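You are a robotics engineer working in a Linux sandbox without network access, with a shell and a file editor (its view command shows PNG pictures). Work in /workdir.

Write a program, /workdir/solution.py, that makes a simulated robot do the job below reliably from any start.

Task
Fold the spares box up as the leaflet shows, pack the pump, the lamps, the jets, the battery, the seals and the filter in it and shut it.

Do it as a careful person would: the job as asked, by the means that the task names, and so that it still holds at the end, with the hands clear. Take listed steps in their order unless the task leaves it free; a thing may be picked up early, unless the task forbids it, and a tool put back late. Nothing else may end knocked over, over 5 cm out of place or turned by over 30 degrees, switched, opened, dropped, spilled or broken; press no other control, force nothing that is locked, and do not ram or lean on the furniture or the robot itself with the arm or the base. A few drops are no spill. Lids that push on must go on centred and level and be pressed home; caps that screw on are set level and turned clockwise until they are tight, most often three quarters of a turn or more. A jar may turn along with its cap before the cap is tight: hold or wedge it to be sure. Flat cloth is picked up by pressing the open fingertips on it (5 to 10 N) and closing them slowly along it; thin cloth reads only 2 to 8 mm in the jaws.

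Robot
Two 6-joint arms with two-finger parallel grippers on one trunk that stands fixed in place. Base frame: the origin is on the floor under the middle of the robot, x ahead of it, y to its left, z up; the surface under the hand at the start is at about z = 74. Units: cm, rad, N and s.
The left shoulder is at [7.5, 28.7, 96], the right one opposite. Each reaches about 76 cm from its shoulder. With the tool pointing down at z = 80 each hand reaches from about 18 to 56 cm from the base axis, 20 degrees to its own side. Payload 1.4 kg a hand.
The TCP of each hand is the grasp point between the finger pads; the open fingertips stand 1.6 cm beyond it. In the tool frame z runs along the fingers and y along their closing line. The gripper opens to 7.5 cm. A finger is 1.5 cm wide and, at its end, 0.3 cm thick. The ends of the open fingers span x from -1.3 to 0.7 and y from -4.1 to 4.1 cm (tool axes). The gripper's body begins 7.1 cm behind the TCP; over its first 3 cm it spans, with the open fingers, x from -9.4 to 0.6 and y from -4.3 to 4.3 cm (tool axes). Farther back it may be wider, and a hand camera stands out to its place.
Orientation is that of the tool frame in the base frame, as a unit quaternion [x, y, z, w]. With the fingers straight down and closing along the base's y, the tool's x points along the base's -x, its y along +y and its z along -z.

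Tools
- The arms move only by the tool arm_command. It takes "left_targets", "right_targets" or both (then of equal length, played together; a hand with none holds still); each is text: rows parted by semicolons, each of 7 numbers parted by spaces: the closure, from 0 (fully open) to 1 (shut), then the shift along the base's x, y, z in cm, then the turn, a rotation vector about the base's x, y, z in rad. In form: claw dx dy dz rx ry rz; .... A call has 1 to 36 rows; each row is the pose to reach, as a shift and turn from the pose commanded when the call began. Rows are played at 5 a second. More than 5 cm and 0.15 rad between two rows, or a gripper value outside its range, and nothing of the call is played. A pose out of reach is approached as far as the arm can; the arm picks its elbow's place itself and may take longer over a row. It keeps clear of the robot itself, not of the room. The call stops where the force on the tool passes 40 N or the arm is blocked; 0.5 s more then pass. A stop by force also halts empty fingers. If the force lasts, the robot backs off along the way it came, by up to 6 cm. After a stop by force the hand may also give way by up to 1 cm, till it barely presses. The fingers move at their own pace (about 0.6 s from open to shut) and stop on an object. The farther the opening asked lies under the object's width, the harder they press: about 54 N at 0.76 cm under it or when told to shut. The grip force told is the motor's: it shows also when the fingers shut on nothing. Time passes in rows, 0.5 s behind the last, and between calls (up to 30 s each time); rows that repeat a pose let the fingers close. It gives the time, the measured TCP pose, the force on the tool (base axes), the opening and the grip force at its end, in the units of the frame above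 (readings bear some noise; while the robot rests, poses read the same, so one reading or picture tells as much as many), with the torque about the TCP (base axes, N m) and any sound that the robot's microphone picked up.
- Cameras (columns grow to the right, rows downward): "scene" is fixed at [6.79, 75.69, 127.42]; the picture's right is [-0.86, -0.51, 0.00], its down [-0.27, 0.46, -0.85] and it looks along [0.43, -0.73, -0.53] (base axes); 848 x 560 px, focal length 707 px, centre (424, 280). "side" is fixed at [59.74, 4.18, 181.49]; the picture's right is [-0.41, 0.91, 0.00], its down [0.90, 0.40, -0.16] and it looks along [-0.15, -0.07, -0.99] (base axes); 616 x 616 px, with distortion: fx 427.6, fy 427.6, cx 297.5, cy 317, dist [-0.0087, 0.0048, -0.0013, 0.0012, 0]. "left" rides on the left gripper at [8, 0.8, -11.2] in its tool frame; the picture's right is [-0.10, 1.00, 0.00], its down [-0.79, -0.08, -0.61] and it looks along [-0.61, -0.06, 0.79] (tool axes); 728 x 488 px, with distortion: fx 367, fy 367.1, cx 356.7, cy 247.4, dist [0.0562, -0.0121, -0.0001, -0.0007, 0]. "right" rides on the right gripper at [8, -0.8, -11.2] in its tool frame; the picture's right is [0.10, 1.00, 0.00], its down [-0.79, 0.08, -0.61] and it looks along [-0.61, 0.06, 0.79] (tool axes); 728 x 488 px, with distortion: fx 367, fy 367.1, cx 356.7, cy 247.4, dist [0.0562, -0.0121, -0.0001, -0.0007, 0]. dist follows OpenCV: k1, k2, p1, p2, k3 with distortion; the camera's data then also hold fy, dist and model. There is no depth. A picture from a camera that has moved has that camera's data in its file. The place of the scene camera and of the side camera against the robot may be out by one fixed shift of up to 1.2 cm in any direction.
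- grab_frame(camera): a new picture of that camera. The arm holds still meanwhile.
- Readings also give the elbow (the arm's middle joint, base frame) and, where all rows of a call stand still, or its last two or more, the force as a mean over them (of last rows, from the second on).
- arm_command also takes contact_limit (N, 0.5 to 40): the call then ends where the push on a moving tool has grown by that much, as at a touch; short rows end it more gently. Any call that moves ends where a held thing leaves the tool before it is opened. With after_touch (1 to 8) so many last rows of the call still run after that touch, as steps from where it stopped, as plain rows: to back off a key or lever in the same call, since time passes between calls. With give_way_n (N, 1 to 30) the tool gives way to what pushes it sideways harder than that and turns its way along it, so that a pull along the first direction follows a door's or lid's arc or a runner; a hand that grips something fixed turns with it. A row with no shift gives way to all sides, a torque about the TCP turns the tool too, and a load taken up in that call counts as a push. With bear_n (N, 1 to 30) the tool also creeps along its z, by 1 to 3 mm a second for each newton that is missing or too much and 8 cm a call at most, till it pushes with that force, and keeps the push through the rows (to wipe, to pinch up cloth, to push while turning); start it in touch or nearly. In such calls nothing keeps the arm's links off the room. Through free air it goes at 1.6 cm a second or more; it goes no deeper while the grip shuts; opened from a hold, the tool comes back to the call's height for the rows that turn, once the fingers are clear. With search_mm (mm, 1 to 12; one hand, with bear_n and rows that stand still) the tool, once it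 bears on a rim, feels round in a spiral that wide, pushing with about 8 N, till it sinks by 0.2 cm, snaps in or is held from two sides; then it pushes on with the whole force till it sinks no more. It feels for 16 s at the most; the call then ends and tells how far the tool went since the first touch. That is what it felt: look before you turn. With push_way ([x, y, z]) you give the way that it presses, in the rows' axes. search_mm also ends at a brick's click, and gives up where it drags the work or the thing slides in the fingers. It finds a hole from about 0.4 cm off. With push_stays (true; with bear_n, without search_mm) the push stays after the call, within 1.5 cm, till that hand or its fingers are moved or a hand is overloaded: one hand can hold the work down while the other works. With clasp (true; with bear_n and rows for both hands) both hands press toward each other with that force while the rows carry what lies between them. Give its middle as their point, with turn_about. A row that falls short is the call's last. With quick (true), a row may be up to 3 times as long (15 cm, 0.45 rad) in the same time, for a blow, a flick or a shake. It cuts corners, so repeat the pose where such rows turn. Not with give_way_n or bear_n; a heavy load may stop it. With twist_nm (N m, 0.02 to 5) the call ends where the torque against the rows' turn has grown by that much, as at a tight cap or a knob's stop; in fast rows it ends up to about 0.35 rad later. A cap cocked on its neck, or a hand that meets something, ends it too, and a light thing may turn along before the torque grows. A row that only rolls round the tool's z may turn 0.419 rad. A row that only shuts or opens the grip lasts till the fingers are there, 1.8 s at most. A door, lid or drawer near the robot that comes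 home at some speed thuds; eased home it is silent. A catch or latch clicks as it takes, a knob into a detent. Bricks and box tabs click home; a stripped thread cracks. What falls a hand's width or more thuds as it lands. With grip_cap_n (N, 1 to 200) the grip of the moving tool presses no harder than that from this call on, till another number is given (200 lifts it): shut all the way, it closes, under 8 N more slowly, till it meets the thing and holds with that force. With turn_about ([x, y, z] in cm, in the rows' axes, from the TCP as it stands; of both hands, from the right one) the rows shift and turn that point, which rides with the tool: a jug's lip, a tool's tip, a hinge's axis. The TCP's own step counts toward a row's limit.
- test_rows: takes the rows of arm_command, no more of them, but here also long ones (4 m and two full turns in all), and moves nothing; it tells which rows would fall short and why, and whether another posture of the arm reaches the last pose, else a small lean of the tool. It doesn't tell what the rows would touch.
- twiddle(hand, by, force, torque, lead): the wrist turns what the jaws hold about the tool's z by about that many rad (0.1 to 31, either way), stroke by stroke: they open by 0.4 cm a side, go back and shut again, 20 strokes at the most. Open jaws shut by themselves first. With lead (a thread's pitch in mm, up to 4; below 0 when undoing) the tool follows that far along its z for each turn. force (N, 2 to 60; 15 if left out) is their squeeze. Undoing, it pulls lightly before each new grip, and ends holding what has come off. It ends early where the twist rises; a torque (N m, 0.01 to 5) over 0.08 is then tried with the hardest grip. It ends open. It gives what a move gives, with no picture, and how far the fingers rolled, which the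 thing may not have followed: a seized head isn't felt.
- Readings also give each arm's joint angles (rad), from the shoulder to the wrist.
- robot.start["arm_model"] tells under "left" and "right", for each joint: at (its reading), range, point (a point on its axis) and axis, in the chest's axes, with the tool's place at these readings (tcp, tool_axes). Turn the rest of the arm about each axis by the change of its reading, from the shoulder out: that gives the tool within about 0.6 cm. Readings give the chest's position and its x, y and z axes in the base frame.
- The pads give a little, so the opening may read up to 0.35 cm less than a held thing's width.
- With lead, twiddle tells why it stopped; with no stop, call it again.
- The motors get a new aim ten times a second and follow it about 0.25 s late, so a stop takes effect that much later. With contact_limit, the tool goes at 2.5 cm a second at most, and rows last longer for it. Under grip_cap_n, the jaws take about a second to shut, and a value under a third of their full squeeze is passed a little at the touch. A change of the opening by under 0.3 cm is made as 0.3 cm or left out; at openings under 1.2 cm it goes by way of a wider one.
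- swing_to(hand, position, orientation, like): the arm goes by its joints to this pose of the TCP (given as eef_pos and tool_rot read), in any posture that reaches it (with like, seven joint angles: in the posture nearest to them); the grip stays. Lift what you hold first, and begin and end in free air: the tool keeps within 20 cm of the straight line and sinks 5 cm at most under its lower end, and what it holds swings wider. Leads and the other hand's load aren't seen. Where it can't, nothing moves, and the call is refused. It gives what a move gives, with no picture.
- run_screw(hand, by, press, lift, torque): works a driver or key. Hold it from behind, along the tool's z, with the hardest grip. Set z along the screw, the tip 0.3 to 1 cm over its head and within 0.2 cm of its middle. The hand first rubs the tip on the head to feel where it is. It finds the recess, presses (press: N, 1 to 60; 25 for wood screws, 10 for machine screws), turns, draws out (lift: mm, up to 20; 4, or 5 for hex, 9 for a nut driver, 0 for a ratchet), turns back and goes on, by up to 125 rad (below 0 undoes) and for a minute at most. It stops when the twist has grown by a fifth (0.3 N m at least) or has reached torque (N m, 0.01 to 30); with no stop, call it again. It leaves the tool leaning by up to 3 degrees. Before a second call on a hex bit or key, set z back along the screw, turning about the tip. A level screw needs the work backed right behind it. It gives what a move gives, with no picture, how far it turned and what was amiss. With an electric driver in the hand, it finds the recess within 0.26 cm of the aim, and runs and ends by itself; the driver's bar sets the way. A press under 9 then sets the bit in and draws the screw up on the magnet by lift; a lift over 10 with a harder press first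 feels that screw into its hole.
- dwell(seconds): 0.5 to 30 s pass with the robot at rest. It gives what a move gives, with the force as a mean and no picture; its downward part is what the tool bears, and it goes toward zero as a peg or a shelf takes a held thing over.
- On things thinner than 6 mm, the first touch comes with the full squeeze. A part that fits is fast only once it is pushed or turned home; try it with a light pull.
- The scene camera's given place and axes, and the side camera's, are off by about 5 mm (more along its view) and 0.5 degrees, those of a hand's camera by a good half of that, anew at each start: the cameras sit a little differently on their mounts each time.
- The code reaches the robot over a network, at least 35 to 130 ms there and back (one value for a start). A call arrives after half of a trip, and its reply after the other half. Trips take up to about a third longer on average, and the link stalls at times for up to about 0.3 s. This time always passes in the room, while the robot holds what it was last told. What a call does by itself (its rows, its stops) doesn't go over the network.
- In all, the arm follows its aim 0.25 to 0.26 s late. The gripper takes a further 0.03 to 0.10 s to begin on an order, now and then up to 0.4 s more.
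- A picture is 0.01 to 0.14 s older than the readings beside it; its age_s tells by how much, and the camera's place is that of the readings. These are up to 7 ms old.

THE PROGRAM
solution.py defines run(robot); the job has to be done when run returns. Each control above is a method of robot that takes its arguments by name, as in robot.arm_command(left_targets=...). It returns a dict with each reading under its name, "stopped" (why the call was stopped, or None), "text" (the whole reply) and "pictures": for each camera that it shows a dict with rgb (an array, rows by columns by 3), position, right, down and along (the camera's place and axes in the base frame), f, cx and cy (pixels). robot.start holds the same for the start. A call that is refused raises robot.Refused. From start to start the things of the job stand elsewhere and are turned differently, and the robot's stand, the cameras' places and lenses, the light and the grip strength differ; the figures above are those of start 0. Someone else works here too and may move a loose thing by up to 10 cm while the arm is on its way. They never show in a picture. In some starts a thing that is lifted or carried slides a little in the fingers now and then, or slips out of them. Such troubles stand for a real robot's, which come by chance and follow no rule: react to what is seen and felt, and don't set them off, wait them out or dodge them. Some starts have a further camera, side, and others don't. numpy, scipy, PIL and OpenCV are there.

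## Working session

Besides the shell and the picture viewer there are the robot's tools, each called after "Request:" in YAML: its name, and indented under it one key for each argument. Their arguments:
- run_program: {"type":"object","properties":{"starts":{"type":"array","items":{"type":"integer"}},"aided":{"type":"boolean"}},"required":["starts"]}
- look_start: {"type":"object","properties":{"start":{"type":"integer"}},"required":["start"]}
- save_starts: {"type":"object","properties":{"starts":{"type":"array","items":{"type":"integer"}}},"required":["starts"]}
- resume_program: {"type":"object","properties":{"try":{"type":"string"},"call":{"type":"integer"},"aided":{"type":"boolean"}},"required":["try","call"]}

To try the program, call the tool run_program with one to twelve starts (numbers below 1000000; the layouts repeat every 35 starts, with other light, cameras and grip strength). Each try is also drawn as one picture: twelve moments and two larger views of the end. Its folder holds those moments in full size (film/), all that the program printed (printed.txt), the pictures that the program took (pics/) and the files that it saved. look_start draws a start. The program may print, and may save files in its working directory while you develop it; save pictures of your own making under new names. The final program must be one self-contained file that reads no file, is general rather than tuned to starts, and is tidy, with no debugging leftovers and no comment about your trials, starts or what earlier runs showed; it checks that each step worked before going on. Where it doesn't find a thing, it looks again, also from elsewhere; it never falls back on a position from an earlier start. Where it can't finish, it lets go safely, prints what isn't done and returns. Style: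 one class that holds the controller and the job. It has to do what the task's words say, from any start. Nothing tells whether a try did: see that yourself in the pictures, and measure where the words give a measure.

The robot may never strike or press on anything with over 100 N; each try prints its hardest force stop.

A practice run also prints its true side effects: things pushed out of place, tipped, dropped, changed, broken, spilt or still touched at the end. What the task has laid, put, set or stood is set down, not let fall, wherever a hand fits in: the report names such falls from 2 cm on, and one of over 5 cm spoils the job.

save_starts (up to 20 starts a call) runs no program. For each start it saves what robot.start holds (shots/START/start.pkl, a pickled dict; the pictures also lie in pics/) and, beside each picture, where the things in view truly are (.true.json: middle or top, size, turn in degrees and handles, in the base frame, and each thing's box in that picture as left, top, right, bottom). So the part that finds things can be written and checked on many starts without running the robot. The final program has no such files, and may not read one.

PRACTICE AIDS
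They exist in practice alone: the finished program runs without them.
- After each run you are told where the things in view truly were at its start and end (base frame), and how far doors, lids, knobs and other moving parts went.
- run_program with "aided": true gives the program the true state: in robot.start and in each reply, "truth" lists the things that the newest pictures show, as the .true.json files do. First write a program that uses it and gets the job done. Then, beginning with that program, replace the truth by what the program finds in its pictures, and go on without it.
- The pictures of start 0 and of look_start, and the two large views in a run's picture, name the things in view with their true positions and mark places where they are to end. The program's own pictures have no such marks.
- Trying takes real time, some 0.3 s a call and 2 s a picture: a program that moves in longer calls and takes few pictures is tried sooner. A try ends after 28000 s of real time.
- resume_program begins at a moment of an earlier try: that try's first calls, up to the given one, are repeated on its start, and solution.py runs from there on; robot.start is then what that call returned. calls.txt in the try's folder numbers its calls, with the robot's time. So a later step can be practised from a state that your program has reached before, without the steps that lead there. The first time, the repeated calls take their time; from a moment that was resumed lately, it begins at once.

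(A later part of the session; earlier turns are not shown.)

```bash
cd /workdir; sed -n 290,523p src/e_fold.py
```

```text
            if 0.08 < self.width(hand) < 0.7:
                self.move(hand, *arc[1:])
                self.rest(SETTING)
                self.folds[name] = SET * (angles[-1] - 12)
                arc = [self.ear_grip(name, flip, angle) for angle in np.linspace(max(angles[0], self.folds[name]), angles[-1], 5)]
                self.move(hand, *arc[-2::-1], 0.5, arc[0], arc[0], self.above(hand, arc[0], 7))
            else:
                self.release(hand, arc[0])
            self.look(hand, name)
            if self.folds[name] > 76:
                return
        raise Unfinished(f"a {name[0]} doesn't stay in")

    # ---------------------------------------------------------------- the front wall

    def tilt(self, top):
        """Pitch the box by a side, so that the table bends the flat front wall up."""
        def plan():
            crease = self.hinge("front", 0)
            swings = [crease @ pose((0, 0, 0), rot("y", angle)) @ inverse(crease) for angle in np.linspace(0, top, 5)]
            return self.wall_grip([("side", -1), ("side", 1)], -4, swings), swings

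        grip, swings = self.prepare("right", "front", plan)
        if self.pinch("right", grip):
            self.move("right", *[(swing @ grip, (0, 0, -2)) for swing in swings[1:]], step=2)
            self.rest(SETTING)
            self.move("right", *[swing @ grip for swing in swings[-2::-1]], step=2)
            self.folds["front"] = SET * (top - 10)
        self.release("right", grip)
        self.look("right", "front")

    def rolling(self, front, bend, width, force):
        """The pose and push of the right hand while its inner fingertip bears on the inner wall's outer face."""
        frame = panel_frames(self.box, {**self.folds, "front": front, "top": bend, "inner": bend})["inner"]
        turn = self.box[:3, :3] @ rot("x", np.interp(front + 2 * bend, (30, 90), (40, 22))) @ DOWN
        inward = np.array([0, width / 2 + 0.15, 0])
        push = force * spin(np.radians(np.interp(front + 2 * bend, (20, 70), (-35, 0))) * self.box[:3, 0]) @ frame[:3, 2]
        return pose(apply(frame, (0, -17.85, -0.15)), turn, TIP + inward), np.r_[push, np.cross(turn @ inward, push)]

    def front_entry(self):
        """Where the right hand's fingers start toward the front wall, and where they meet it."""
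        front, bend = self.folds["front"], (self.folds["top"] + self.folds["inner"]) / 2
        touch = self.rolling(front, bend, 0.1, 0)[0]
        if front + 2 * bend > 90:
            return shifted(touch, -2 * panel_frames(self.box, self.folds)["inner"][:3, 2]), touch, front, bend
        edge = self.edge("inner", self.hinge("front", 0), 0)
        touch = pose(apply(self.hinge("front", 0), (edge[0] - 0.3, 0, max(0.5, edge[2] - 2.0))), touch[:3, :3], TIP)
        return shifted(touch, -2 * self.box[:3, 1]), touch, front, bend

    def roll_front(self):
        """Lift the front wall, roll its top and the inner wall over the ears, and squeeze the two walls together."""
        def astride(width, y, z, roll, force=0):
            return 1 - width / OPENING, (self.box @ pose((0, y, z), rot("x", roll) @ DOWN, TIP + (0, width / 2, 0)), (0, 0, -force))

        outside, touch, front, bend = self.prepare("right", "front", self.front_entry, lambda: self.hold_flat(-3, 5, 18))
        self.travel("right", self.above("right", outside, 3), 0.98, outside, touch)
        high, bent = max(front, 75), max(bend, 25)
        for share in np.linspace(0, 1, 7)[1:]:
            self.move("right", self.rolling(front + share * (high - front), bend + share * (bent - bend), 0.1, 2.5), step=1.5, grip_cap_n=200)
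        path = []
        for share in np.linspace(0, 1, 5)[1:]:
            path += [1 - 6.5 * share / OPENING, self.rolling(high + (90 - high) * share, bent + 5 * share, 6.5 * share, 3)]
        self.move("right", *path, step=1.5)
        for bend in (40, 48, 56):
            self.move("right", self.rolling(90, max(bend, bent + 5), 6.5, 4), step=1.5)
        for stage in ((5.3, -3.7, 4.8, 15, 9), (5.0, -3.8, 3.8, 8, 11), (4.5, -4.1, 2.8, 3, 11), (4.0, -4.5, 1.8, 0, 9),
                      (3.9, -4.6, 1.0, 0, 5), (3.9, -4.6, 1.0, 0)):
            self.move("right", *astride(*stage), step=1.5)
        for width in (3, 2.2, 1.6, 1.0, 0.3, 0.3):
            self.move("right", *astride(width, -8.3 + width / 2 + max(width, 1) / 2, 1.0, 0), step=1.5)
        self.release("right", self.aim("right"))
        self.folds.update(front=80, top=75, inner=85)
        self.look("right", "front")

    def fold_front(self):
        def closed():
            return self.folds["front"] > 82 and self.folds["top"] + self.folds["inner"] > 160

        for attempt in range(7):
            clicks = self.clicks
            if self.folds["front"] + self.folds["top"] / 2 < 10:
                self.tilt(36 + 4 * min(attempt, 2))
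                continue
            self.roll_front()
            if closed():
                self.folds.update(front=90, top=85, inner=95)
                self.hold_wall(18 if self.clicks < clicks + 2 else 14)
                if self.clicks < clicks + 2:
                    self.move("right", (self.aim("right"), (0, 0, -26)))
                    self.move("right", self.aim("right"), self.above("right", self.aim("right"), 7))
                    self.look("right", "front")
                if closed():
                    return
        raise Unfinished("the inner wall's tabs don't catch")

    # ---------------------------------------------------------------- the lid

    def lift_lid(self):
        """Pinch the lid's flap, fold it, and lift the lid by it so far that the back wall stays off the table."""
        def lifting(grip, back, flap, force=0):
            hinge = self.hinge("flap", 0, back=back, lid=0)
            return self.gripping(hinge, grip, flap, 0.5), force * hinge[:3, 2]

        def plan():
            grips = [across(flip, lean) for lean in LEANS[:4] for flip in (1, -1)]
            counts = [next((k for k, stage in enumerate(stages) if not self.reaches("left", lifting(grip, *stage)[0])), len(stages))
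                      for grip in grips]
            if max(counts) < 6:
                raise Unfinished("the left hand can't lift the lid")
            grip = grips[np.argmax(counts)]
            return lifting(grip, self.folds["back"], 90)[0], grip, stages[1:max(counts)]

        def at(*stance):
            return self.straddle(hinge, grip, 0, *stance)

        stages = [(0, 106, 0), (0, 100, 0), (10, 92, 0.5), (20, 85, 1), (30, 77, 1.2), (40, 70, 1.3), (50, 65, 1.4), (60, 62, 1.5), (70, 62, 1.5)]
        _, grip, stages = self.prepare("left", "lid", plan, self.hold_wall)
        hinge = self.hinge("flap", 0, back=0, lid=0)
        edge = self.edge("flap", self.hinge("flap", 0), 0)
        wide = edge[0] + 1.1
        self.land("left", at(0, wide, 14, -4), wide, 2 + edge[2] + self.hinge("flap", 0)[2, 3] - TABLE)
        path = [entry for width in np.linspace(wide, 0.3, 7)[1:] for entry in (1 - width / OPENING, at(0, width, 14, -4))]
        self.move("left", *path, 1, at(0, 0.3, 8), step=1, grip_cap_n=30)
        self.rest(0.6)
        if 0.08 < self.width("left") < 0.7:
            self.move("left", at(16, 0.3, 6), step=1.5)
            self.rest(SETTING)
            self.move("left", *[lifting(grip, *stage) for stage in stages], step=2.5)
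            self.rest(3)
            self.move("left", *[lifting(grip, *stage) for stage in stages[-2:3:-1]], lifting(grip, 28, 62)[0], step=2.5)
            self.folds.update(back=23, lid=0, flap=59)
        there = self.aim("left")
        self.move("left", 0.5, there, there, there @ pose((0, 0, -6)), step=2.5)
        self.look("left", "back", "flap")

    def fold_flap(self):
        """Give the lid's flap a fold that leaves it springy: it holds the lid by pressing on the inner wall."""
        for _ in range(8):
            if self.folds["flap"] < 28:
                self.pry("left", "flap", 0, "lid")
            else:
                self.lift_lid()
                if self.folds["flap"] > 45 and self.folds["back"] + self.folds["lid"] > 13:
                    return
        raise Unfinished("the lid's flap doesn't stay up")

    def nudging(self, back, lid, reach, width, normal=0.0, along=0.0, centre=None, slack=0.0):
        """The closure, pose and push of the left hand on the lid's outside, its upper fingertip reach from the hinge."""
        frame, total = panel_frames(self.box, {**self.folds, "back": back, "lid": lid})["lid"], back + lid
        place = apply(frame, (0, 28.85, 0)) - (15.4 - reach) * self.box[:3, :3] @ rot("x", max(57, total))[:, 1]
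        place -= 7.6 * np.radians(slack) * frame[:3, 2]
        corner = (0, -width / 2 - np.interp(total, (120, 135), (0.3, 0.15)), 0.1)
        target = pose(place, self.box[:3, :3] @ rot("x", -min(45, 180 - total + slack)) @ DOWN, TIP + corner)
        force = normal * frame[:3, 2] + along * frame[:3, 1]
        arm = (place if centre is None else apply(frame, (0, 13.46 + centre, 0))) - apply(target, TIP)
        return 1 - width / OPENING, (target, np.r_[force, np.cross(arm, force)])

    def push_back_up(self):
        """Get the left hand behind the lid and push until the back wall stands; gives the way back."""
        def plan():
            touch = self.nudging(self.folds["back"], self.folds["lid"], 12.8, 0.2)[1][0]
            outside = shifted(touch, self.box[:3, :3] @ (0, 4.5, -0.5))
            return shifted(outside, (0, 0, 3)), outside, touch

        _, outside, touch = self.prepare("left", "lid", plan, self.hold_wall)
        stages = [(32, 5, 12.8, 0.2, 1.5), (45, 8, 12.8, 2, 1.5), (60, 8, 12.8, 4, 1.6), (75, 8, 11.5, 6, 1.8, -1), (88, 8, 9, 7.3, 2, -1)]
        stages = [(back, max(lid, self.folds["lid"]), *rest) for back, lid, *rest in stages if back > min(self.folds["back"] + 3, 80)]
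        self.move("left", 0.97, self.above("left", outside, 5), outside, grip_cap_n=200)
        self.move("left", touch, step=1.5)
        self.move("left", *[entry for stage in stages for entry in self.nudging(*stage)], step=2.5)

    def raise_back(self):
        for _ in range(3):
            self.push_back_up()
            lid = self.folds["lid"]
            self.move("left", *self.nudging(90, max(lid, 11), 9, 7.3, 2.5))
            self.rest(SETTING)
            closure, (last, _) = self.nudging(48, lid, 12.8, 0.2)
            away = shifted(last, self.box[:3, :3] @ (0, 3.5, -0.5))
            self.move("left", *self.nudging(75, lid, 11.5, 5), *self.nudging(60, lid, 12.8, 2), closure, last, away,
                      self.above("left", away, 9), step=2.5)
            self.folds["back"] = 50
            self.look("left", "back")
            if self.folds["back"] > 35:
                return
        raise Unfinished("the back wall doesn't stay up")

    def tucking(self, back, lid, flap, normal=0.0, off=0.0):
        """The pose and push of the right hand's shut fingers on the flap's outside, near its free edge."""
        frame = panel_frames(self.box, {**self.folds, "back": back, "lid": lid, "flap": flap})["flap"]
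        corner = (0, np.interp(back + lid + flap, (215, 240), (-0.2, 0.4)), 0.1)
        target = pose(apply(frame, (0, 32.26, -off)), self.box[:3, :3] @ rot("x", 42) @ DOWN, TIP + corner)
        return target, normal * frame[:3, 2] + 0.6 * np.sign(normal) * frame[:3, 1]

    def lower_lid(self):
        """Bring the lid down with the left hand while the right guides the flap in behind the inner wall."""
        def aside(target, *shift):
            return shifted(target, self.box[:3, :3] @ shift)

        self.push_back_up()
        stages = [(lid, 9, 7.3, normal) for lid, normal in ((20, 2.5), (32, 2.7), (45, 3)) if lid > self.folds["lid"]]
        self.move("left", *[entry for stage in stages for entry in self.nudging(90, *stage)],
                  *self.nudging(90, max(52, self.folds["lid"] + 3), 9, 7.3, 10, -3, 2.2), step=1.3)
        self.move("right", self.aim("right"), aside(self.aim("right"), 0, -5, 2), step=2)
        self.move("left", *self.nudging(90, 64, 9, 7.3, 12, -3, 2), step=1)
        self.move("left", *self.nudging(90, 64, 9, 7.3, 7, -1, 2), step=1)
        self.folds.update(back=90, lid=63)
        self.look("right")
        angles = [self.folds[name] for name in ("back", "lid", "flap")]
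        near = self.tucking(*angles, off=2)[0]
        self.move("right", aside(near, 0, -3, 0), near, step=2)
        self.settle("right", near)
        self.move("right", self.tucking(*angles)[0], step=1)
        for lid, flap, normal in ((64, 72, 5), (65, 88, 5), (67, 106, 6), (72, 106, 7), (77, 104, 8), (80, 100, 8)):
            push = 0.086 * (flap - 59)
            self.move_both({"left": self.nudging(90, lid, 9, 7.3, normal, 0.3 * push, 1.5, 3),
                            "right": [self.tucking(90, lid, flap, push)]}, step=1)
        off = aside(self.aim("right"), 0, -1.2, 0.6)
        self.move_both({"left": self.nudging(90, 82, 9, 7.3, 10, 0, 4), "right": [off, aside(off, 0, -4, 4)]}, step=1)
        self.move("left", *self.nudging(90, 90, 9, 7.3, 16, 0, 8), step=1)
        self.rest(SETTING)
        shut = self.nudging(90, 90, 9, 7.3)[1][0]
        self.move("left", shut, shifted(shut, (0, 0, 4)), self.above("left", aside(shut, 0, 5, 0), 16), step=2)
        self.folds.update(back=85, lid=88, flap=80)

    def shut_lid(self):
        for _ in range(4):
            self.lower_lid()
            self.park("right")
            self.look("left", "back")
            if self.folds["back"] > 78 and self.folds["back"] + self.folds["lid"] > 170:
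                return
            self.look("left", "flap")
        raise Unfinished("the lid doesn't stay shut")
```

```bash
cd /workdir; cat src/f_pack.py src/g_job.py src/z_dev.py; cat tools/build.py tools/log.sh; cat exp/y1.py
```

```text
    # ---------------------------------------------------------------- moving the cartons

    def grips(self, size, rough):
        """Ways to take a carton, in its own frame, the easiest first: (tool pose, span between the fingers)."""
        options = []
        for lean, height in ((0, 0.6), (10, 0.6), (20, 0.7), (30, 0.7), (39, 0.8), (46, 0.9), (51, 1.1), (-12, 0.6), (-22, 0.7), (-32, 0.8)):
            for turn in (0, 180, 90, 270):
                deep, wide = size[:2] if turn % 180 == 0 else size[1::-1]
                for skew in (0, 12, -12, 25, -25, 38, -38) if rough and lean > 35 else (0,):
                    span = wide * np.cos(np.radians(skew)) + min(deep, 4) * abs(np.sin(np.radians(skew)))
                    for back in (0, deep / 5, deep / 2.7) if rough and lean > 35 else (0,):
                        frame = rot("z", turn + skew)
                        grip = pose(frame @ (-back, 0, height), frame @ rot("y", -lean) @ DOWN, TIP)
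                        if span < 6.1:
                            options.append((0.03 * abs(lean) + 0.05 * abs(skew) + back + 0.7 * (turn % 180 > 0), grip, span))
        return [option[1:] for option in sorted(options, key=lambda option: option[0])]

    def is_free(self, name, place, margin):
        """Whether a carton at this pose keeps a margin from the others."""
        points = apply(place, block(self.cartons[name]["size"], 0.8))
        return not any((abs(apply(inverse(other["pose"]), points)[:, :2]) < np.array(other["size"][:2]) / 2 + margin).all(1).any()
                       for key, other in self.cartons.items() if key != name)

    def box_places(self, name, hand):
        """Poses for a carton in the box, its own place first: the left hand fills the back row, the right the front."""
        length, width, _ = self.cartons[name]["size"]
        own = np.array([CARTONS[name][2], 6.7 - length / 2 if hand == "left" else length / 2 - 6.2, CARD])
        spots = cuboid(np.linspace(width / 2 - 7.4, 7.4 - width / 2, 9), np.linspace(length / 2 - 6.2, 6.7 - length / 2, 5), (CARD,))
        places = [self.box @ pose(spot, rot("z", 90)) for spot in (own, *sorted(spots, key=lambda s: np.linalg.norm(s - own)))]
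        places = [place for place in places if self.is_free(name, place, 0.3)][:8]
        return lambda grip: [place @ pose(rotation=rot("z", turn)) for place in places for turn in (0, 180)]

    def table_places(self, name, hand):
        """Poses for a carton on the table, aside from the work and handy for its arm."""
        front, right, left = self.table
        spots = cuboid(np.arange(max(front + 6, 27), 62, 2), np.arange(right + 5, left - 4.9, 1.5), (TABLE,))
        spots = spots[~self.in_the_way(spots, 4.0) & ((abs(spots[:, 1]) > 32) | (spots[:, 0] < 44))]
        for key, other in self.cartons.items():
            spots = spots[(np.linalg.norm(spots - other["pose"][:3, 3], axis=1) > 7.5) | (key == name)]
        reach = np.linalg.norm((spots - self.chain[hand]["points"][0])[:, :2], axis=1)
        cost = np.maximum(reach - 42, 0) + 0.25 * np.linalg.norm(spots - self.cartons[name]["pose"][:3, 3], axis=1)
        spots = spots[np.argsort(cost)][reach[np.argsort(cost)] < 56][:60:3]
        return lambda grip: [pose(spot, rot("z", self.bearing(hand, spot) + turn + 180 - heading(grip)))
                             for turn in (0, 40, -40) for spot in spots]

    def in_the_way(self, points, margin):
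        """Which points lie where the blank and the hands beside it will be."""
        if self.folds["back"] > 30:
            return within(_symmetric([(13, -14.0), (13, 26.0)]), apply(inverse(self.box), points), margin)
        room = _symmetric([(11, -25.0), (19, -17.0), (19, 29.0), (11, 37.5)])
        stands = [self.station(work) for work in ("far side", "near side")][::self.mirror]
        way = [blend(self.box, stands[0], share) for share in np.linspace(0, 1, 6)]
        return np.any([within(room, apply(inverse(frame), points), margin) for frame in way + stands], 0)

    def plan_move(self, name, into_box):
        """A hand, a grip, its span and opening, and a goal for a carton; None if there is none."""
        carton, points = self.cartons[name], self.obstacles(name)
        points = points[points[:, 2] > TABLE + 0.45]
        distances = {hand: np.linalg.norm((carton["pose"][:3, 3] - self.chain[hand]["points"][0])[:2]) for hand in HANDS}
        for hand in sorted(HANDS, key=distances.get):
            places = (self.box_places if into_box else self.table_places)(name, hand)
            for grip, span in self.grips(carton["size"], not into_box) if distances[hand] < 75 else ():
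                pick = carton["pose"] @ grip
                if np.linalg.norm((apply(pick, (0, 0, -22)) - self.chain[hand]["points"][0])[:2]) > 58 or not self.reaches(hand, pick):
                    continue
                opening = next((w for w in np.minimum(span + np.array([3, 2, 1.2]), OPENING) if clearance(pick, w, points) > 0.3), None)
                for goal in places(grip) if opening else ():
                    if clearance(goal @ grip, span + 0.8, points) > 0.15 and self.reaches(hand, goal @ grip):
                        return {"hand": hand, "grip": grip, "span": span, "opening": opening, "goal": goal}
        return None

    def close_in(self, name, into_box):
        """Go over a carton and look at it until it lies as the plan takes it to."""
        for _ in range(6):
            plan = (into_box and self.plan_move(name, True)) or self.plan_move(name, False)
            if plan is None:
                raise Unfinished(f"there is no way to take the {name}")
            hand, before = plan["hand"], self.cartons[name]
            self.park(OTHER[hand])
            self.travel(hand, self.above(hand, before["pose"] @ plan["grip"], 8), 0)
            self.take_stock(hand)
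            if not self.note_cartons([self.view(hand)], [name]):
                self.search(name)
                continue
            carton = self.cartons[name]
            turn = wrap(heading(carton["pose"]) - heading(before["pose"]), 180)
            carton["pose"] = pose(carton["pose"][:3, 3], rot("z", heading(before["pose"]) + turn))
            if (abs(turn) < 10 and np.linalg.norm(gap(carton["pose"], before["pose"])[:3]) < 1.5 and carton["size"] == before["size"]
                    and self.reaches(hand, carton["pose"] @ plan["grip"])):
                return plan
        raise Unfinished(f"the {name} can't be made out")

    def move_carton(self, name, into_box):
        """Carry a carton into the box, or else to a handy place on the table, and see where it lies then."""
        plan = self.close_in(name, into_box)
        hand, grip, goal = plan["hand"], plan["grip"], plan["goal"]
        pick = self.cartons[name]["pose"] @ grip
        self.move(hand, 1 - plan["opening"] / OPENING, self.above(hand, pick, 5), self.above(hand, pick, 2.2), step=2)
        self.lower(hand, pick, 2.2)
        self.move(hand, 1, grip_cap_n=30)
        carton = self.cartons.pop(name)
        if self.carry_carton(hand, goal @ grip):
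            carton["pose"] = goal
        self.cartons[name] = carton
        self.move(hand, 1 - (max(self.width(hand), 1.5) + 1.0) / OPENING)
        self.move(hand, self.above(hand, self.aim(hand), max(2, TABLE + 10 - apply(self.aim(hand), TIP)[2])))
        self.move(hand, 0)
        if not self.note_cartons([self.view(hand)], [name]):
            self.search(name)

    def carry_carton(self, hand, put):
        """Set what a hand holds down at put; tells whether it stayed in the fingers."""
        def holds():
            return self.width(hand) > 1.0

        boxed = self.in_box(put)
        hover = self.above(hand, put, 8.5 if boxed else 3)
        for _ in range(3):
            if not holds() or not self.travel(hand, hover, 1, lowest=5):
                break
        if holds() and boxed:
            before = self.box
            self.look(hand)
            put = self.box @ inverse(before) @ put
            self.move(hand, self.above(hand, put, 8.5), self.above(hand, put, 2.6), step=2)
        if not holds():
            return False
        self.lower(hand, shifted(put, (0, 0, -0.3)), 2.9)
        return holds()

    def clear_table(self):
        """Set aside the cartons that lie where the folding will go on."""
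        for name in CARTONS:
            if name not in self.cartons:
                self.search(name)
        for _ in range(14):
            names = [name for name, carton in self.cartons.items()
                     if self.in_the_way(apply(carton["pose"], block(carton["size"])), 0.0).any()]
            if not names:
                return
            self.move_carton(next((name for name in names if self.plan_move(name, False)), names[0]), False)
        raise Unfinished("the cartons stay in the way")

    def pack(self, name):
        for _ in range(6):
            self.move_carton(name, True)
            if self.in_box(self.cartons[name]["pose"]):
                return
        raise Unfinished(f"the {name} doesn't get into the box")

    def check_packing(self):
        """Look into the box and pack again what isn't seen there."""
        for _ in range(4):
            self.park("left")
            self.travel("right", self.box @ pose((3, -1, 13), DOWN), 0)
            seen = self.note_cartons(self.look("right")[:1])
            missing = [name for name in CARTONS if name not in seen or not self.in_box(self.cartons[name]["pose"])]
            for name in missing:
                self.search(name)
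            missing = [name for name in missing if not self.in_box(self.cartons[name]["pose"])]
            if not missing:
                return
            for name in missing:
                self.pack(name)
        raise Unfinished("the cartons don't stay in the box")

    # ---------------------------------------------------------------- the job

    def steps(self):
        """The job in the leaflet's order; the sides are named as the leaflet names them."""
        yield "finding the blank and the cartons", self.survey
        yield "making room on the table", self.clear_table
        sides = ((self.mirror, "right"), (-self.mirror, "left"))
        for side, word in sides:
            yield f"the {word} side", partial(self.raise_flap, ("side", side))
            yield f"the {word} front ear", partial(self.fold_ear, ("front ear", side))
        yield "the front wall with its top and the inner wall", self.fold_front
        for side, word in sides:
            yield f"the {word} back ear", partial(self.fold_ear, ("back ear", side))
        for side, word in sides:
            yield f"the {word} wing", partial(self.raise_flap, ("wing", side))
        yield "the lid's flap", self.fold_flap
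        yield "the back wall", self.raise_back
        for name in CARTONS:
            yield f"packing the {name}", partial(self.pack, name)
        yield "seeing that all is packed", self.check_packing
        yield "shutting the lid", self.shut_lid

    def withdraw(self):
        """Let go of the work and take both hands clear of it."""
        for hand in HANDS:
            try:
                if apply(self.aim(hand), TIP)[2] < TABLE + 8 and self.closure[hand] > 0.99:
                    self.release(hand, self.aim(hand))
                self.park(hand)
            except (Unfinished, self.robot.Refused) as trouble:
                print(f"The {hand} hand stays where it is: {trouble}")

    def run(self):
        steps = self.steps()
        for title, step in steps:
            try:
                step()
            except (Unfinished, self.robot.Refused) as trouble:
                print(f"Stopped: {trouble}. Not done: {'; '.join([title] + [title for title, _ in steps])}.")
                break
        else:
            print("The box is folded, packed and shut.")
        self.withdraw()

# ======================================================================= development only
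import pickle, base64, zlib, time, traceback, sys
np.set_printoptions(precision=2, suppress=True, linewidth=200)
_dbg = open("dbg.txt", "w")
def say(*a):
    print(*[round(float(x), 2) if isinstance(x, (float, np.floating)) else x for x in a], file=_dbg, flush=True)

KEYS = {"right side": ("side", 1), "left side": ("side", -1), "right front ear": ("front ear", 1), "left front ear": ("front ear", -1),
        "right back ear": ("back ear", 1), "left back ear": ("back ear", -1), "front wall": "front", "wall top": "top", "inner wall": "inner",
        "back wall": "back", "lid": "lid", "lid flap": "flap", "right lid wing": ("wing", 1), "left lid wing": ("wing", -1)}
def short(k):
    return k if isinstance(k, str) else {"side": "S", "front ear": "F", "back ear": "B", "wing": "W"}[k[0]] + "+-"[k[1] < 0]

class Spy:
    def __init__(s, robot, n=0):
        s._r, s.n, s.start, s.Refused, s.grabs, s.t = robot, n, robot.start, robot.Refused, 0, 0
        s.truth = {t["name"]: t for t in robot.start.get("truth", [])}
        s.fresh = set(s.truth)
    def __getattr__(s, name):
        f = getattr(s._r, name)
        def call(**kw):
            s.n += 1
            try:
                r = f(**kw)
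            except s.Refused as e:
                say("REFUSED", name, e); raise
            s.t = r.get("t", s.t)
            if name == "grab_frame":
                s.grabs += 1
                s.truth.update({t["name"]: t for t in r.get("truth", [])})
                s.fresh |= {t["name"] for t in r.get("truth", [])}
            else:
                s.fresh = set()
            for l in r["text"].split("\n"):
                if any(w in l for w in ("sound", "click", "hear", "thud", "short", "out of reach")): say("   !", s.n, l[:200])
            if r.get("stopped") and "contact_limit" not in kw: say("   ! stopped", s.n, s.where(), r["stopped"][:110])
            return r
        return call
    def where(s):
        f, names = sys._getframe(), []
        while f:
            if f.f_code.co_name not in ("call", "where", "play", "move", "move_both", "logged"): names.append(f.f_code.co_name)
            f = f.f_back
        return "<".join(names[:3])

def traced(name):
    def logged(s, *a, **k):
        say(f" {s.robot.n} t={s.robot.t:.0f} {name}", *[short(x) for x in a if isinstance(x, (str, tuple)) and isinstance(x[0], str)])
        return getattr(SparesBoxJob, name)(s, *a, **k)
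    return logged

class Dev(SparesBoxJob):
    SKIP = ("robot", "shots")
    def __init__(s, robot, state=None):
        s.done = 0
        if state is None:
            super().__init__(Spy(robot))
        else:
            d = pickle.loads(zlib.decompress(base64.b64decode(state)))
            s.robot = Spy(robot, d.pop("_n")); s.__dict__.update(d)
        s.shots = []
    def state(s):
        d = {k: v for k, v in s.__dict__.items() if k not in s.SKIP}
        d["reading"] = {k: v for k, v in s.reading.items() if k not in ("pictures", "truth")}
        d["_n"] = s.robot.n
        return pickle.dumps(d)
    def ck(s, name):
        open(f"ck_{name}.pkl", "wb").write(s.state())
    def true_box(s):
        b = s.robot.truth["spares box"]
        f = pose((*b["centre"][:2], TABLE), rot("z", b["yaw"]))
        return f if s.mirror > 0 else s.mirrored(f) @ pose(rotation=rot("z", 180))
    def true_folds(s, fresh=True):
        d = {KEYS[k[11:]]: t["now"] for k, t in s.robot.truth.items() if "now" in t and (k in s.robot.fresh or not fresh)}
        return {k if isinstance(k, str) else (k[0], k[1] * s.mirror): v for k, v in d.items()}
    def angles(s):
        return " ".join(f"{short(k)}={v:.0f}" for k, v in s.true_folds().items() if abs(v) > 0.5)
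    def tell(s, hand, tag="", point=TIP):
        if tag.endswith("!"): s.pic(hand)
        back = inverse(s.box); at = apply(back @ s.real(hand), point)
        say(f"    {s.robot.n}", tag, hand[0], "at", at, "lag", apply(back @ s.aim(hand), point) - at,
            "F", back[:3, :3] @ (np.array(s.reading[s.limb(hand) + "_contact_force"]) * (1, s.mirror, 1)), "w", s.width(hand), "|", s.angles())
    def pic(s, camera):
        return s.robot.grab_frame(camera=s.limb(camera))
    def track(s, views, unsure):
        s.fit = super().track(views, unsure)
        if s.fit["share"] < 0.5: say("    weak fit", s.fit["share"], s.fit["hits"])
        return s.fit
    def look(s, hand, *unsure):
        shot = {"n": s.robot.n, "grab": s.robot.grabs, "call": ("look", hand, *unsure), "state": s.state()}
        s.shots.append(shot); c = time.process_time()
        views = super().look(hand, *unsure)
        line = f"  {shot['n']} look {hand[0]} ({s.box[0,3]:.1f},{s.box[1,3]:.1f},{heading(s.box):.0f}) sh {s.fit['share']:.2f}/{s.fit['hits']}"
        tip = apply(s.real(hand), TIP); d = tip - apply(inverse(s.drift[hand]), tip)
        line += f" dr {d[0]:.1f},{d[1]:.1f},{d[2]:.1f}"
        true = s.true_folds(); shot["true"] = true
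        if "spares box" in s.robot.fresh:
            e = gap(s.box, s.true_box()); shot["true box"] = s.true_box()
            line += f" err {e[0]:.1f},{e[1]:.1f},{np.degrees(e[5]):.1f}"
        names = [k for k in CREASES if k in unsure or abs(true.get(k, s.folds[k]) - s.folds[k]) > 4 or (k in ("top", "inner") and "front" in unsure) or (k == "lid" and "back" in unsure)]
        say(line, *[f"{short(k)}={s.folds[k]:.0f}" + (f"({true[k]:.0f})" if k in true else "") for k in names], f"cpu {time.process_time() - c:.1f}" * (time.process_time() - c > 4))
        return views
    def carton_error(s, name):
        c, t = s.cartons[name], s.robot.truth.get(name)
        text = f"{name}({c['pose'][0,3]:.1f},{c['pose'][1,3]:.1f}) m{c['misfit']:.2f}" + " edge" * (c["size"] != CARTONS[name][0])
        if t and name in s.robot.fresh:
            text += f" e({c['pose'][0,3] - t['centre'][0]:.1f},{c['pose'][1,3] - s.mirror * t['centre'][1]:.1f},{wrap(heading(c['pose']) - s.mirror * t['yaw'], 180):.0f})"
        return text
    def note_cartons(s, views, names=CARTONS):
        s.shots.append({"n": s.robot.n, "grab": s.robot.grabs - len(views), "call": ("note", [v["camera"] for v in views], list(names)), "state": s.state()})
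        seen = super().note_cartons(views, names)
        say(f"  {s.robot.n} see", *[s.carton_error(n) if n in seen else n + "?" for n in names])
        return seen
    def calibrate(s, sightings):
        r = super().calibrate(sightings)
        say("  calib", len(sightings), "res", np.linalg.norm(r, axis=1).round(1), "lens", *[s.lens_error[h][:3, 3] for h in HANDS])
        return r
    def find_table(s, views):
        r = super().find_table(views); say("  table", np.array(r), "mirror", s.mirror, "box", s.box[:2, 3], heading(s.box)); return r
    def close_in(s, name, into_box):
        p = super().close_in(name, into_box)
        say(f"  plan {name} {p['hand']} lean {np.degrees(np.arccos(min(1, -p['grip'][2, 2]))):.0f} span {p['span']:.1f} open {p['opening']:.1f} goal", p["goal"][:2, 3], "in" * s.in_box(p["goal"]))
        return p
    def steps(s):
        for k, (title, step) in enumerate(super().steps()):
            if k >= s.done:
                if k >= s.last: return
                s.done = k; s.ck(k); say(f"== {k} {title} call {s.robot.n} t {s.robot.t:.0f}")
                yield title, step
    last = 99
    def exp(s):
        for title, step in s.steps():
            step()
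        s.done += 1; s.ck(s.done); say(f"== {s.done} end call {s.robot.n} t {s.robot.t:.0f}")
        if s.last == 99: s.withdraw()
for _n in ("pry", "crease", "tilt", "roll_front", "slide", "carry", "lift_lid", "push_back_up", "lower_lid", "search"):
    setattr(Dev, _n, traced(_n))
"""build.py [exp.py|- [ck.pkl|RUN:STEP] [last=N]] : no args -> the final program"""
import sys,glob,base64,zlib,pickle
parts=sorted(glob.glob('src/[a-h]_*.py'))
txt=''.join(open(f).read() for f in parts)
args=[a for a in sys.argv[1:] if '=' not in a];opts=[a for a in sys.argv[1:] if '=' in a]
if args:
    txt+=open('src/z_dev.py').read()
    st=None
    if len(args)>1:
        f=args[1]
        if ':' in f:
            r,k=f.split(':');f=glob.glob(f'runs/{r}_*')[0]+f'/ck_{k}.pkl'
        raw=open(f,'rb').read();st=base64.b64encode(zlib.compress(raw)).decode();print('resume',f.split('/ck')[0],'call',pickle.loads(raw)['_n'])
    txt+='\nSTATE = %r\n'%st+(open(args[0]).read() if args[0]!='-' else 'class Exp(Dev): pass\n')
    txt+=''.join(f'Exp.{o}\n' for o in opts)
    txt+='''
def run(robot):
    s = Exp(robot, STATE)
    try:
        s.exp()
    except Exception:
        say("".join(traceback.format_exc().splitlines(True)[-14:])); print(traceback.format_exc()[-150:])
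    s.ck('end')
    pickle.dump({"grabs": s.robot.grabs, "shots": s.shots}, open("shots.pkl", "wb"))
'''
else:
    txt+='\n\ndef run(robot):\n    SparesBoxJob(robot).run()\n'
open('solution.py','w').write(txt);compile(txt,'solution.py','exec');print(len(txt.split('\n')),'lines')
#!/bin/bash
# log.sh [NNN] [from-step] [width]
R=$(ls -d runs/*|tail -1); [ -n "$1" ] && R=$(ls -d runs/$1*)
echo $R; grep -v "^ *[~^]*$" $R/dbg.txt | sed -E 's/ +/ /g' | sed -n "${2:+/^== $2 /,\$}p" | cut -c1-${3:-190}; date
class Exp(Dev):
    def trial(s,dx,F,pad,P=4):
        s.pic('scene');b0=s.true_box();s.box=shifted(b0,(-0.2,-0.25,0))
        boxes=[shifted(s.box,k/12*dx*s.box[:3,0]) for k in range(13)]
        down,along,away={},{},{}
        for hand,way in (("left",1),("right",-1)):
            y=33.2 if way>0 else -19.15
            if pad: grips=[b@pose((0,y,0),rot('x',way*14)@rot('y',-10)@DOWN,TIP+(0.6,way*1.5,0.1)) for b in boxes]
            else: grips=s.end_grips(hand,boxes)
            outside=shifted(grips[0],way*1.2*s.box[:3,1])
            s.travel(hand,s.above(hand,outside,2),0.6 if pad else 0.97)
            drag=np.clip(gap(grips[-1],grips[0])[:3],-3.5,3.5)
            down[hand]=[shifted(outside,(0,0,-.2))]
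            along[hand]=[(shifted(g,(0,0,-.2)),(0,0,-P)-way*F*b[:3,1]+drag*(k>0)) for k,(g,b) in enumerate(zip(grips,boxes))]
            clear=shifted(grips[-1],way*s.box[:3,1]);away[hand]=[clear,s.above(hand,clear,3)]
        s.move_both(down,step=1.5);s.move_both({h:p[:1] for h,p in along.items()},step=1)
        say('trial',dx,F,pad)
        for a,b in ((1,1),(1,5),(5,9),(9,13)):
            if b>a:s.move_both({h:p[a:b] for h,p in along.items()})
            s.pic('scene');tb=shifted(s.true_box(),(-.2,-.25,0))
            say('  box',apply(inverse(s.box),tb[:3,3])[:2],heading(tb),*[(h[0],apply(inverse(tb)@s.real(h),TIP),(s.box[:3,:3].T@s.reading[h+'_contact_force']).round(1)) for h in HANDS],s.angles())
        s.move_both(away,step=2)
    def exp(s):
        s.trial(8,5,False);s.trial(-6,6,False,6);s.trial(7,5,True);s.trial(-7,4,False,4)
```

```bash
cd /workdir; grep -n "def " old/ctx8/e_fold.py; sed -n '/def choose_grip/,/def ear/p' old/ctx8/e_fold.py | head -150; tools/log.sh 077 2 200
```

```text
4:    def hinge(self, name, along):
11:    def hold(self, hand, spot, force):
18:    def let_go(self, hand):
21:    def choose_grip(self, hand, stance, first, last, lean_cost):
36:    def straddle(self, hinge, grip, foot, roll, width, press=0.0, lift=0.0):
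43:    def land(self, hand, target, force, width, clearance):
49:    def pry(self, hand, hinge, edge):
51:        def at(*stance):
67:    def crease(self, hand, hinge, edge, top):
69:        def at(*stance):
88:    def gripping(self, hinge, grip, angle, reach):
92:    def bend(self, hand, hinge, angle, top, reach=2.5):
107:    def raise_flap(self, hand, name, along, wanted, top):
120:    def tilt(self, hand, top):
135:    def ear_grip(self, name, flip, angle):
141:    def swing_ear(self, hand, name, top):
164:    def carry(self, hand, name, grip, goal):
174:    def edge(self, name, hinge, along):
182:    def rolling(self, grip, front, bend, width, tilt, force, reach=3.7, slant=0.0):
191:    def roll_front(self, hand):
    def choose_grip(self, hand, stance, first, last, lean_cost):
        """The grip across a crease with which the hand gets farthest from first toward last, and how far."""
        best = (-np.inf, None, None)
        for lean in (0, 12, 24, 35, 43):
            for flip in (1, -1):
                grip = rot("z", 90 * flip) @ rot("y", -lean) @ DOWN
                if last - lean_cost * lean > best[0] and self.reaches(hand, stance(grip, first)):
                    for angle in np.arange(last, max(first, best[0] + lean_cost * lean), -2):
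                        if all(self.reaches(hand, stance(grip, a)) for a in (angle, (first + angle) / 2)):
                            best = (angle - lean_cost * lean, grip, angle)
                            break
        if best[1] is None:
            raise Unfinished(f"the {hand} hand can't reach the crease")
        return best[1:]

    def straddle(self, hinge, grip, foot, roll, width, press=0.0, lift=0.0):
        """The pose and push of a hand whose inner fingertip stands on a flap's parent, foot from the crease."""
        inward = np.array([0, -np.sign(grip[0, 1]) * width / 2, 0])
        target = hinge @ pose((-foot, 0, CARD / 2), rot("y", -roll) @ grip, TIP + inward)
        arm, down = target[:3, :3] @ inward, -hinge[:3, 2]
        return target, np.r_[(press - lift) * down, np.cross(arm, (press + lift) * down)]

    def land(self, hand, target, force, width, clearance):
        """Set the fingertips down; tells how much higher than expected they meet the work."""
        self.travel(hand, shifted(target, (0, 0, clearance)), 1 - width / OPENING)
        self.move(hand, shifted(target, (0, 0, -0.5)), (target, force), step=1.2)
        return np.array([0, 0, np.clip(gap(self.real(hand), target)[2], -0.5, 0.5)])

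    def pry(self, hand, hinge, edge):
        """Raise a low flap: squeeze it between its crease and its free edge, and roll the hand."""
        def at(*stance):
            return self.straddle(hinge, grip, 0, *stance)

        wide, span = edge[0] + 0.9, edge[0] - 0.25
        grip, roll = self.choose_grip(hand, lambda grip, a: self.straddle(hinge, grip, 0, a, span)[0], -3.3, 46, 0.6)
        say('pry', roll, np.degrees(np.arccos(-grip[2,2])))
        self.land(hand, *at(-3.3, wide, 18, -6), wide, 2 + edge[2])
        self.move(hand, 1, at(-3.3, span, 18, -6), step=1, grip_cap_n=14)
        self.rest(0.6)
        self.tell(hand, 'bite')
        span = self.width(hand)
        if span > edge[0] - 1.2 and not self.move(hand, at(0, span, 22), at(5, span, 25, 3), at(roll, span, 23, 3), step=1):
            self.rest(2.5)
        self.tell(hand, 'rolled')
        self.move(hand, 1 - wide / OPENING, at(roll / 2, wide, 6), at(0, wide)[0], self.above(hand, at(0, wide)[0], 7))

    def crease(self, hand, hinge, edge, top):
        """Fold a half raised flap over to top: the inner fingertip stands on the parent while the fingers close."""
        def at(*stance):
            return self.straddle(hinge, grip, foot, *stance)

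        foot = min(5.2, 6.9 - edge[0])
        span = foot + max(edge[0], 0.3)
        wide = min(OPENING, span + 1.2)
        grip, roll = self.choose_grip(hand, lambda grip, a: self.straddle(hinge, grip, foot, a, 5)[0], 0, 38, 0.6)
        self.land(hand, *at(0, wide, 12), wide, 1.5 + edge[2])
        last = foot * np.sin(np.radians(top)) / np.sin(np.radians(top - roll))
        say('crease', roll, np.degrees(np.arccos(-grip[2,2])), foot, last)
        path = [1 - span / OPENING, at(0, span, 16)]
        for share in np.linspace(0, 1, 11)[1:]:
            width = span + share * (last - span)
            path += [1 - width / OPENING, at(roll * share ** 0.7, width, 16 - 3 * share, -6 * share)]
        self.move(hand, *path, step=1.0, grip_cap_n=200)
        self.rest(SETTING)
        self.tell(hand, 'top')
        self.move(hand, 1 - (foot + 1.2) / OPENING, at(roll / 2, foot + 1.2, 6), at(0, foot + 1.2)[0], self.above(hand, at(0, foot + 1.2)[0], 8))

    def gripping(self, hinge, grip, angle, reach):
        """The pose of a hand that pinches a flap from its free edge, the fingertips so far from the crease."""
        return hinge @ pose((0, 0, 0), rot("y", 90 - angle)) @ pose((0, 0, reach), grip, TIP)

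    def bend(self, hand, hinge, angle, top, reach=2.5):
        """Pinch a raised flap, swing it over to top, and hold it there while the crease sets."""
        grip, top = self.choose_grip(hand, lambda grip, a: self.gripping(hinge, grip, a, reach), 90, top, 0.05)
        say('bend', top, np.degrees(np.arccos(-grip[2,2])))
        upright = self.gripping(hinge, grip, 90, reach)
        astride = shifted(upright, hinge[:3, 0] * 3.3 * np.cos(np.radians(angle)))
        arc = [self.gripping(hinge, grip, a, reach) for a in np.linspace(90, top, 5)]
        self.travel(hand, self.above(hand, astride, 4.5), 0.2, astride)
        self.move(hand, 1, upright, 1, grip_cap_n=200)
        if 0.08 < self.width(hand) < 0.6:
            self.move(hand, *[(target, (0, 0, -3)) for target in arc[1:]])
            self.rest(SETTING)
            self.tell(hand, 'top'); say('   roll short', np.degrees(gap(arc[-1], self.real(hand))[3:] @ hinge[:3, :3]))
        self.move(hand, *arc[-2::-1], 0.3, upright, upright, self.above(hand, upright, 5.5))

    def raise_flap(self, hand, name, along, wanted, top):
        """Work a flap until it stands at the wanted angle by itself."""
        for _ in range(7):
            self.look(hand)
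            angle, hinge = self.folds[name], self.hinge(name, along)
            if angle >= wanted:
                return
            if angle < 33:
                self.pry(hand, hinge, self.edge(name, hinge, along))
            else:
                self.crease(hand, hinge, self.edge(name, hinge, along), top)
        raise Unfinished(f"the {name} doesn't stay up")

    def tilt(self, hand, top):
        """Pitch the box by a side, so that the table bends the flat front wall up."""
        crease = self.hinge("front", 0)
        swings = [crease @ pose((0, 0, 0), rot("y", a)) @ inverse(crease) for a in np.linspace(0, top, 5)]
        grips = [self.gripping(self.hinge(("side", side), -4), rot("z", 90 * flip) @ rot("y", -lean) @ DOWN, 90, 2.3)
                 for lean in (0, 12) for side in (-1, 1) for flip in (1, -1)]
        upright = next(grip for grip in grips if all(self.reaches(hand, swing @ grip) for swing in swings))
        arc = [swing @ upright for swing in swings]
        self.travel(hand, self.above(hand, upright, 4.5), 0.3, upright)
        self.move(hand, 1, grip_cap_n=200)
        self.move(hand, *[(target, (0, 0, -2)) for target in arc[1:]], step=2)
        self.rest(SETTING)
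        self.move(hand, *arc[-2::-1], step=2)
        self.move(hand, 0.3, upright, upright, self.above(hand, upright, 5.5))

    def ear_grip(self, name, flip, angle):
runs/077_start10
== 2 the right side call 78 t 105
 78 t=105 pry right S+ far side
 78 t=105 slide
 80 look r (34.7,1.0,-9) sh 0.84/223 dr -0.0,-0.1,0.0 err -0.2,-0.3,0.1 
 88 look r (35.7,1.0,-8) sh 0.90/351 dr 0.0,-0.1,-0.1 err -0.2,-0.3,-0.1 
 90 t=124 slide
 92 look r (35.7,1.0,-8) sh 0.85/242 dr -0.1,-0.1,0.0 err -0.2,-0.3,-0.1 
 100 look r (36.4,0.8,-8) sh 0.90/354 dr 0.0,-0.1,-0.1 err -0.2,-0.3,-0.0 
 102 t=143 slide
 104 look r (36.4,0.8,-8) sh 0.87/254 dr -0.0,-0.0,-0.0 err -0.2,-0.3,-0.0 
 112 look r (37.0,0.5,-8) sh 0.90/357 dr 0.0,0.0,-0.1 err -0.2,-0.3,0.1 
 114 t=162 slide
 116 look r (37.0,0.5,-8) sh 0.87/258 dr -0.0,-0.0,0.0 err -0.2,-0.3,0.1 
 124 look r (37.2,0.0,-8) sh 0.90/360 dr 0.0,-0.1,-0.0 err -0.2,-0.3,-0.7 
 126 t=180 slide
 128 look r (37.2,0.0,-8) sh 0.86/260 dr -0.0,-0.1,0.0 err -0.2,-0.3,-0.7 
 136 look r (37.4,0.3,-7) sh 0.90/360 dr 0.0,-0.0,-0.0 err -0.2,-0.3,-0.2 
 139 look r (37.4,0.4,-7) sh 0.89/341 dr -0.2,-0.1,-0.0 err -0.2,-0.2,-0.2 
 149 look r (37.6,0.3,-7) sh 0.88/336 dr -0.2,-0.1,-0.0 err -0.2,-0.2,0.1 S+=-0(0) 
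 151 t=219 pry right S+ far side
 158 look r (37.8,0.2,-7) sh 0.89/339 dr -0.2,-0.1,-0.1 err -0.2,-0.2,-0.6 S+=4(5) 
 160 t=236 pry right S+ far side
 170 look r (37.8,0.2,-7) sh 0.89/333 dr -0.2,-0.1,-0.0 err -0.2,-0.2,-0.6 S+=24(24) 
 172 t=255 pry right S+ far side
 179 look r (37.8,0.2,-7) sh 0.87/320 dr -0.3,-0.0,-0.0 err -0.2,-0.2,-0.5 S+=42(40) 
 181 t=272 crease right S+ far side
 189 look r (37.1,0.4,-7) sh 0.89/336 dr -0.2,-0.1,-0.2 err -0.2,-0.2,-0.4 S+=69(69) 
 191 t=292 crease right S+ far side
 191 t=292 carry
 197 look r (38.6,0.1,-5) sh 0.90/361 dr -0.3,-0.1,-0.0 err -0.2,-0.2,0.0 
 207 look r (38.4,0.1,-5) sh 0.89/328 dr -0.2,0.1,-0.2 err -0.2,-0.2,-0.2 S+=80(80) 
 209 t=320 crease right S+ far side
 ! stopped 214 crease<raise_flap<exp stopped in row 19 (right hand): the held thing left the tool; the commanded pose is now the measured one
 216 look r (37.2,0.1,-7) sh 0.87/312 dr -0.1,0.0,-0.2 err -0.3,-0.2,-0.4 S+=80(81) 
 218 t=340 crease right S+ far side
 224 look r (37.1,0.1,-8) sh 0.87/314 dr -0.2,-0.0,-0.1 err -0.3,-0.2,-0.5 S+=82(82) 
== 3 the right front ear call 226 t 358
 226 t=358 carry
 231 look r (38.7,-0.2,-5) sh 0.89/319 dr -0.3,-0.0,-0.1 err -0.2,-0.2,-0.3 
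 234 look l (38.7,-0.2,-5) sh 0.85/268 dr 0.0,0.1,0.0 err -0.2,-0.2,-0.3 
 239 look r (38.7,-0.2,-5) sh 0.95/259 dr -0.2,0.1,-0.1 err -0.2,-0.2,-0.3 
 246 look r (38.7,-0.2,-5) sh 0.94/251 dr 0.1,-0.1,-0.1 err -0.2,-0.2,-0.3 F+=96(89) 
== 4 the left side call 248 t 390
 248 t=390 pry right S- near side
 250 look r (38.7,-0.2,-5) sh 0.88/317 dr -0.1,-0.0,-0.2 err -0.2,-0.2,-0.3 F+=94(89) 
 261 look r (38.6,-0.1,-5) sh 0.89/306 dr 0.1,0.0,0.0 err -0.2,-0.1,-0.4 S-=20(21) 
 263 t=416 pry right S- near side
 271 look r (38.4,-0.2,-6) sh 0.89/307 dr 0.1,0.1,0.1 err -0.3,-0.2,0.2 S-=27(28) 
 273 t=434 pry right S- near side
 282 look r (38.3,-0.2,-6) sh 0.87/274 dr 0.1,0.0,0.1 err -0.3,-0.1,0.0 S-=36(35) 
 284 t=453 crease right S- near side
 290 look r (38.6,-0.2,-6) sh 0.80/282 dr 0.1,0.0,-0.1 err -0.3,-0.2,0.2 S-=74(73) 
 292 t=472 crease right S- near side
 298 look r (38.7,-0.2,-6) sh 0.76/253 dr 0.1,0.1,-0.1 err -0.3,-0.2,-0.7 S-=71(70) 
 300 t=490 crease right S- near side
 308 look r (38.7,-0.1,-6) sh 0.77/296 dr 0.1,0.0,-0.1 err -0.3,-0.1,-0.6 S-=80(79) 
 310 t=510 crease right S- near side
 317 look r (38.7,-0.1,-6) sh 0.80/306 dr 0.2,0.0,-0.1 err -0.2,-0.1,-0.6 S-=81(80) 
 319 t=529 crease right S- near side
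 327 look r (38.7,-0.1,-5) sh 0.81/306 dr 0.1,0.1,-0.0 err -0.3,-0.2,-0.4 S-=81(81) 
== 5 the left front ear call 329 t 548
 330 look l (38.8,-0.2,-5) sh 0.84/278 dr 0.1,-0.0,0.0 err -0.2,-0.3,-0.3 
 338 look r (38.8,-0.2,-5) sh 0.90/266 dr -0.2,-0.2,0.1 err -0.2,-0.3,-0.3 
 345 look r (38.9,-0.1,-5) sh 0.91/282 dr 0.0,0.1,0.0 err -0.2,-0.3,-0.1 F-=83(89) 
== 6 end call 347 t 581
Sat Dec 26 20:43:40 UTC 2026
```

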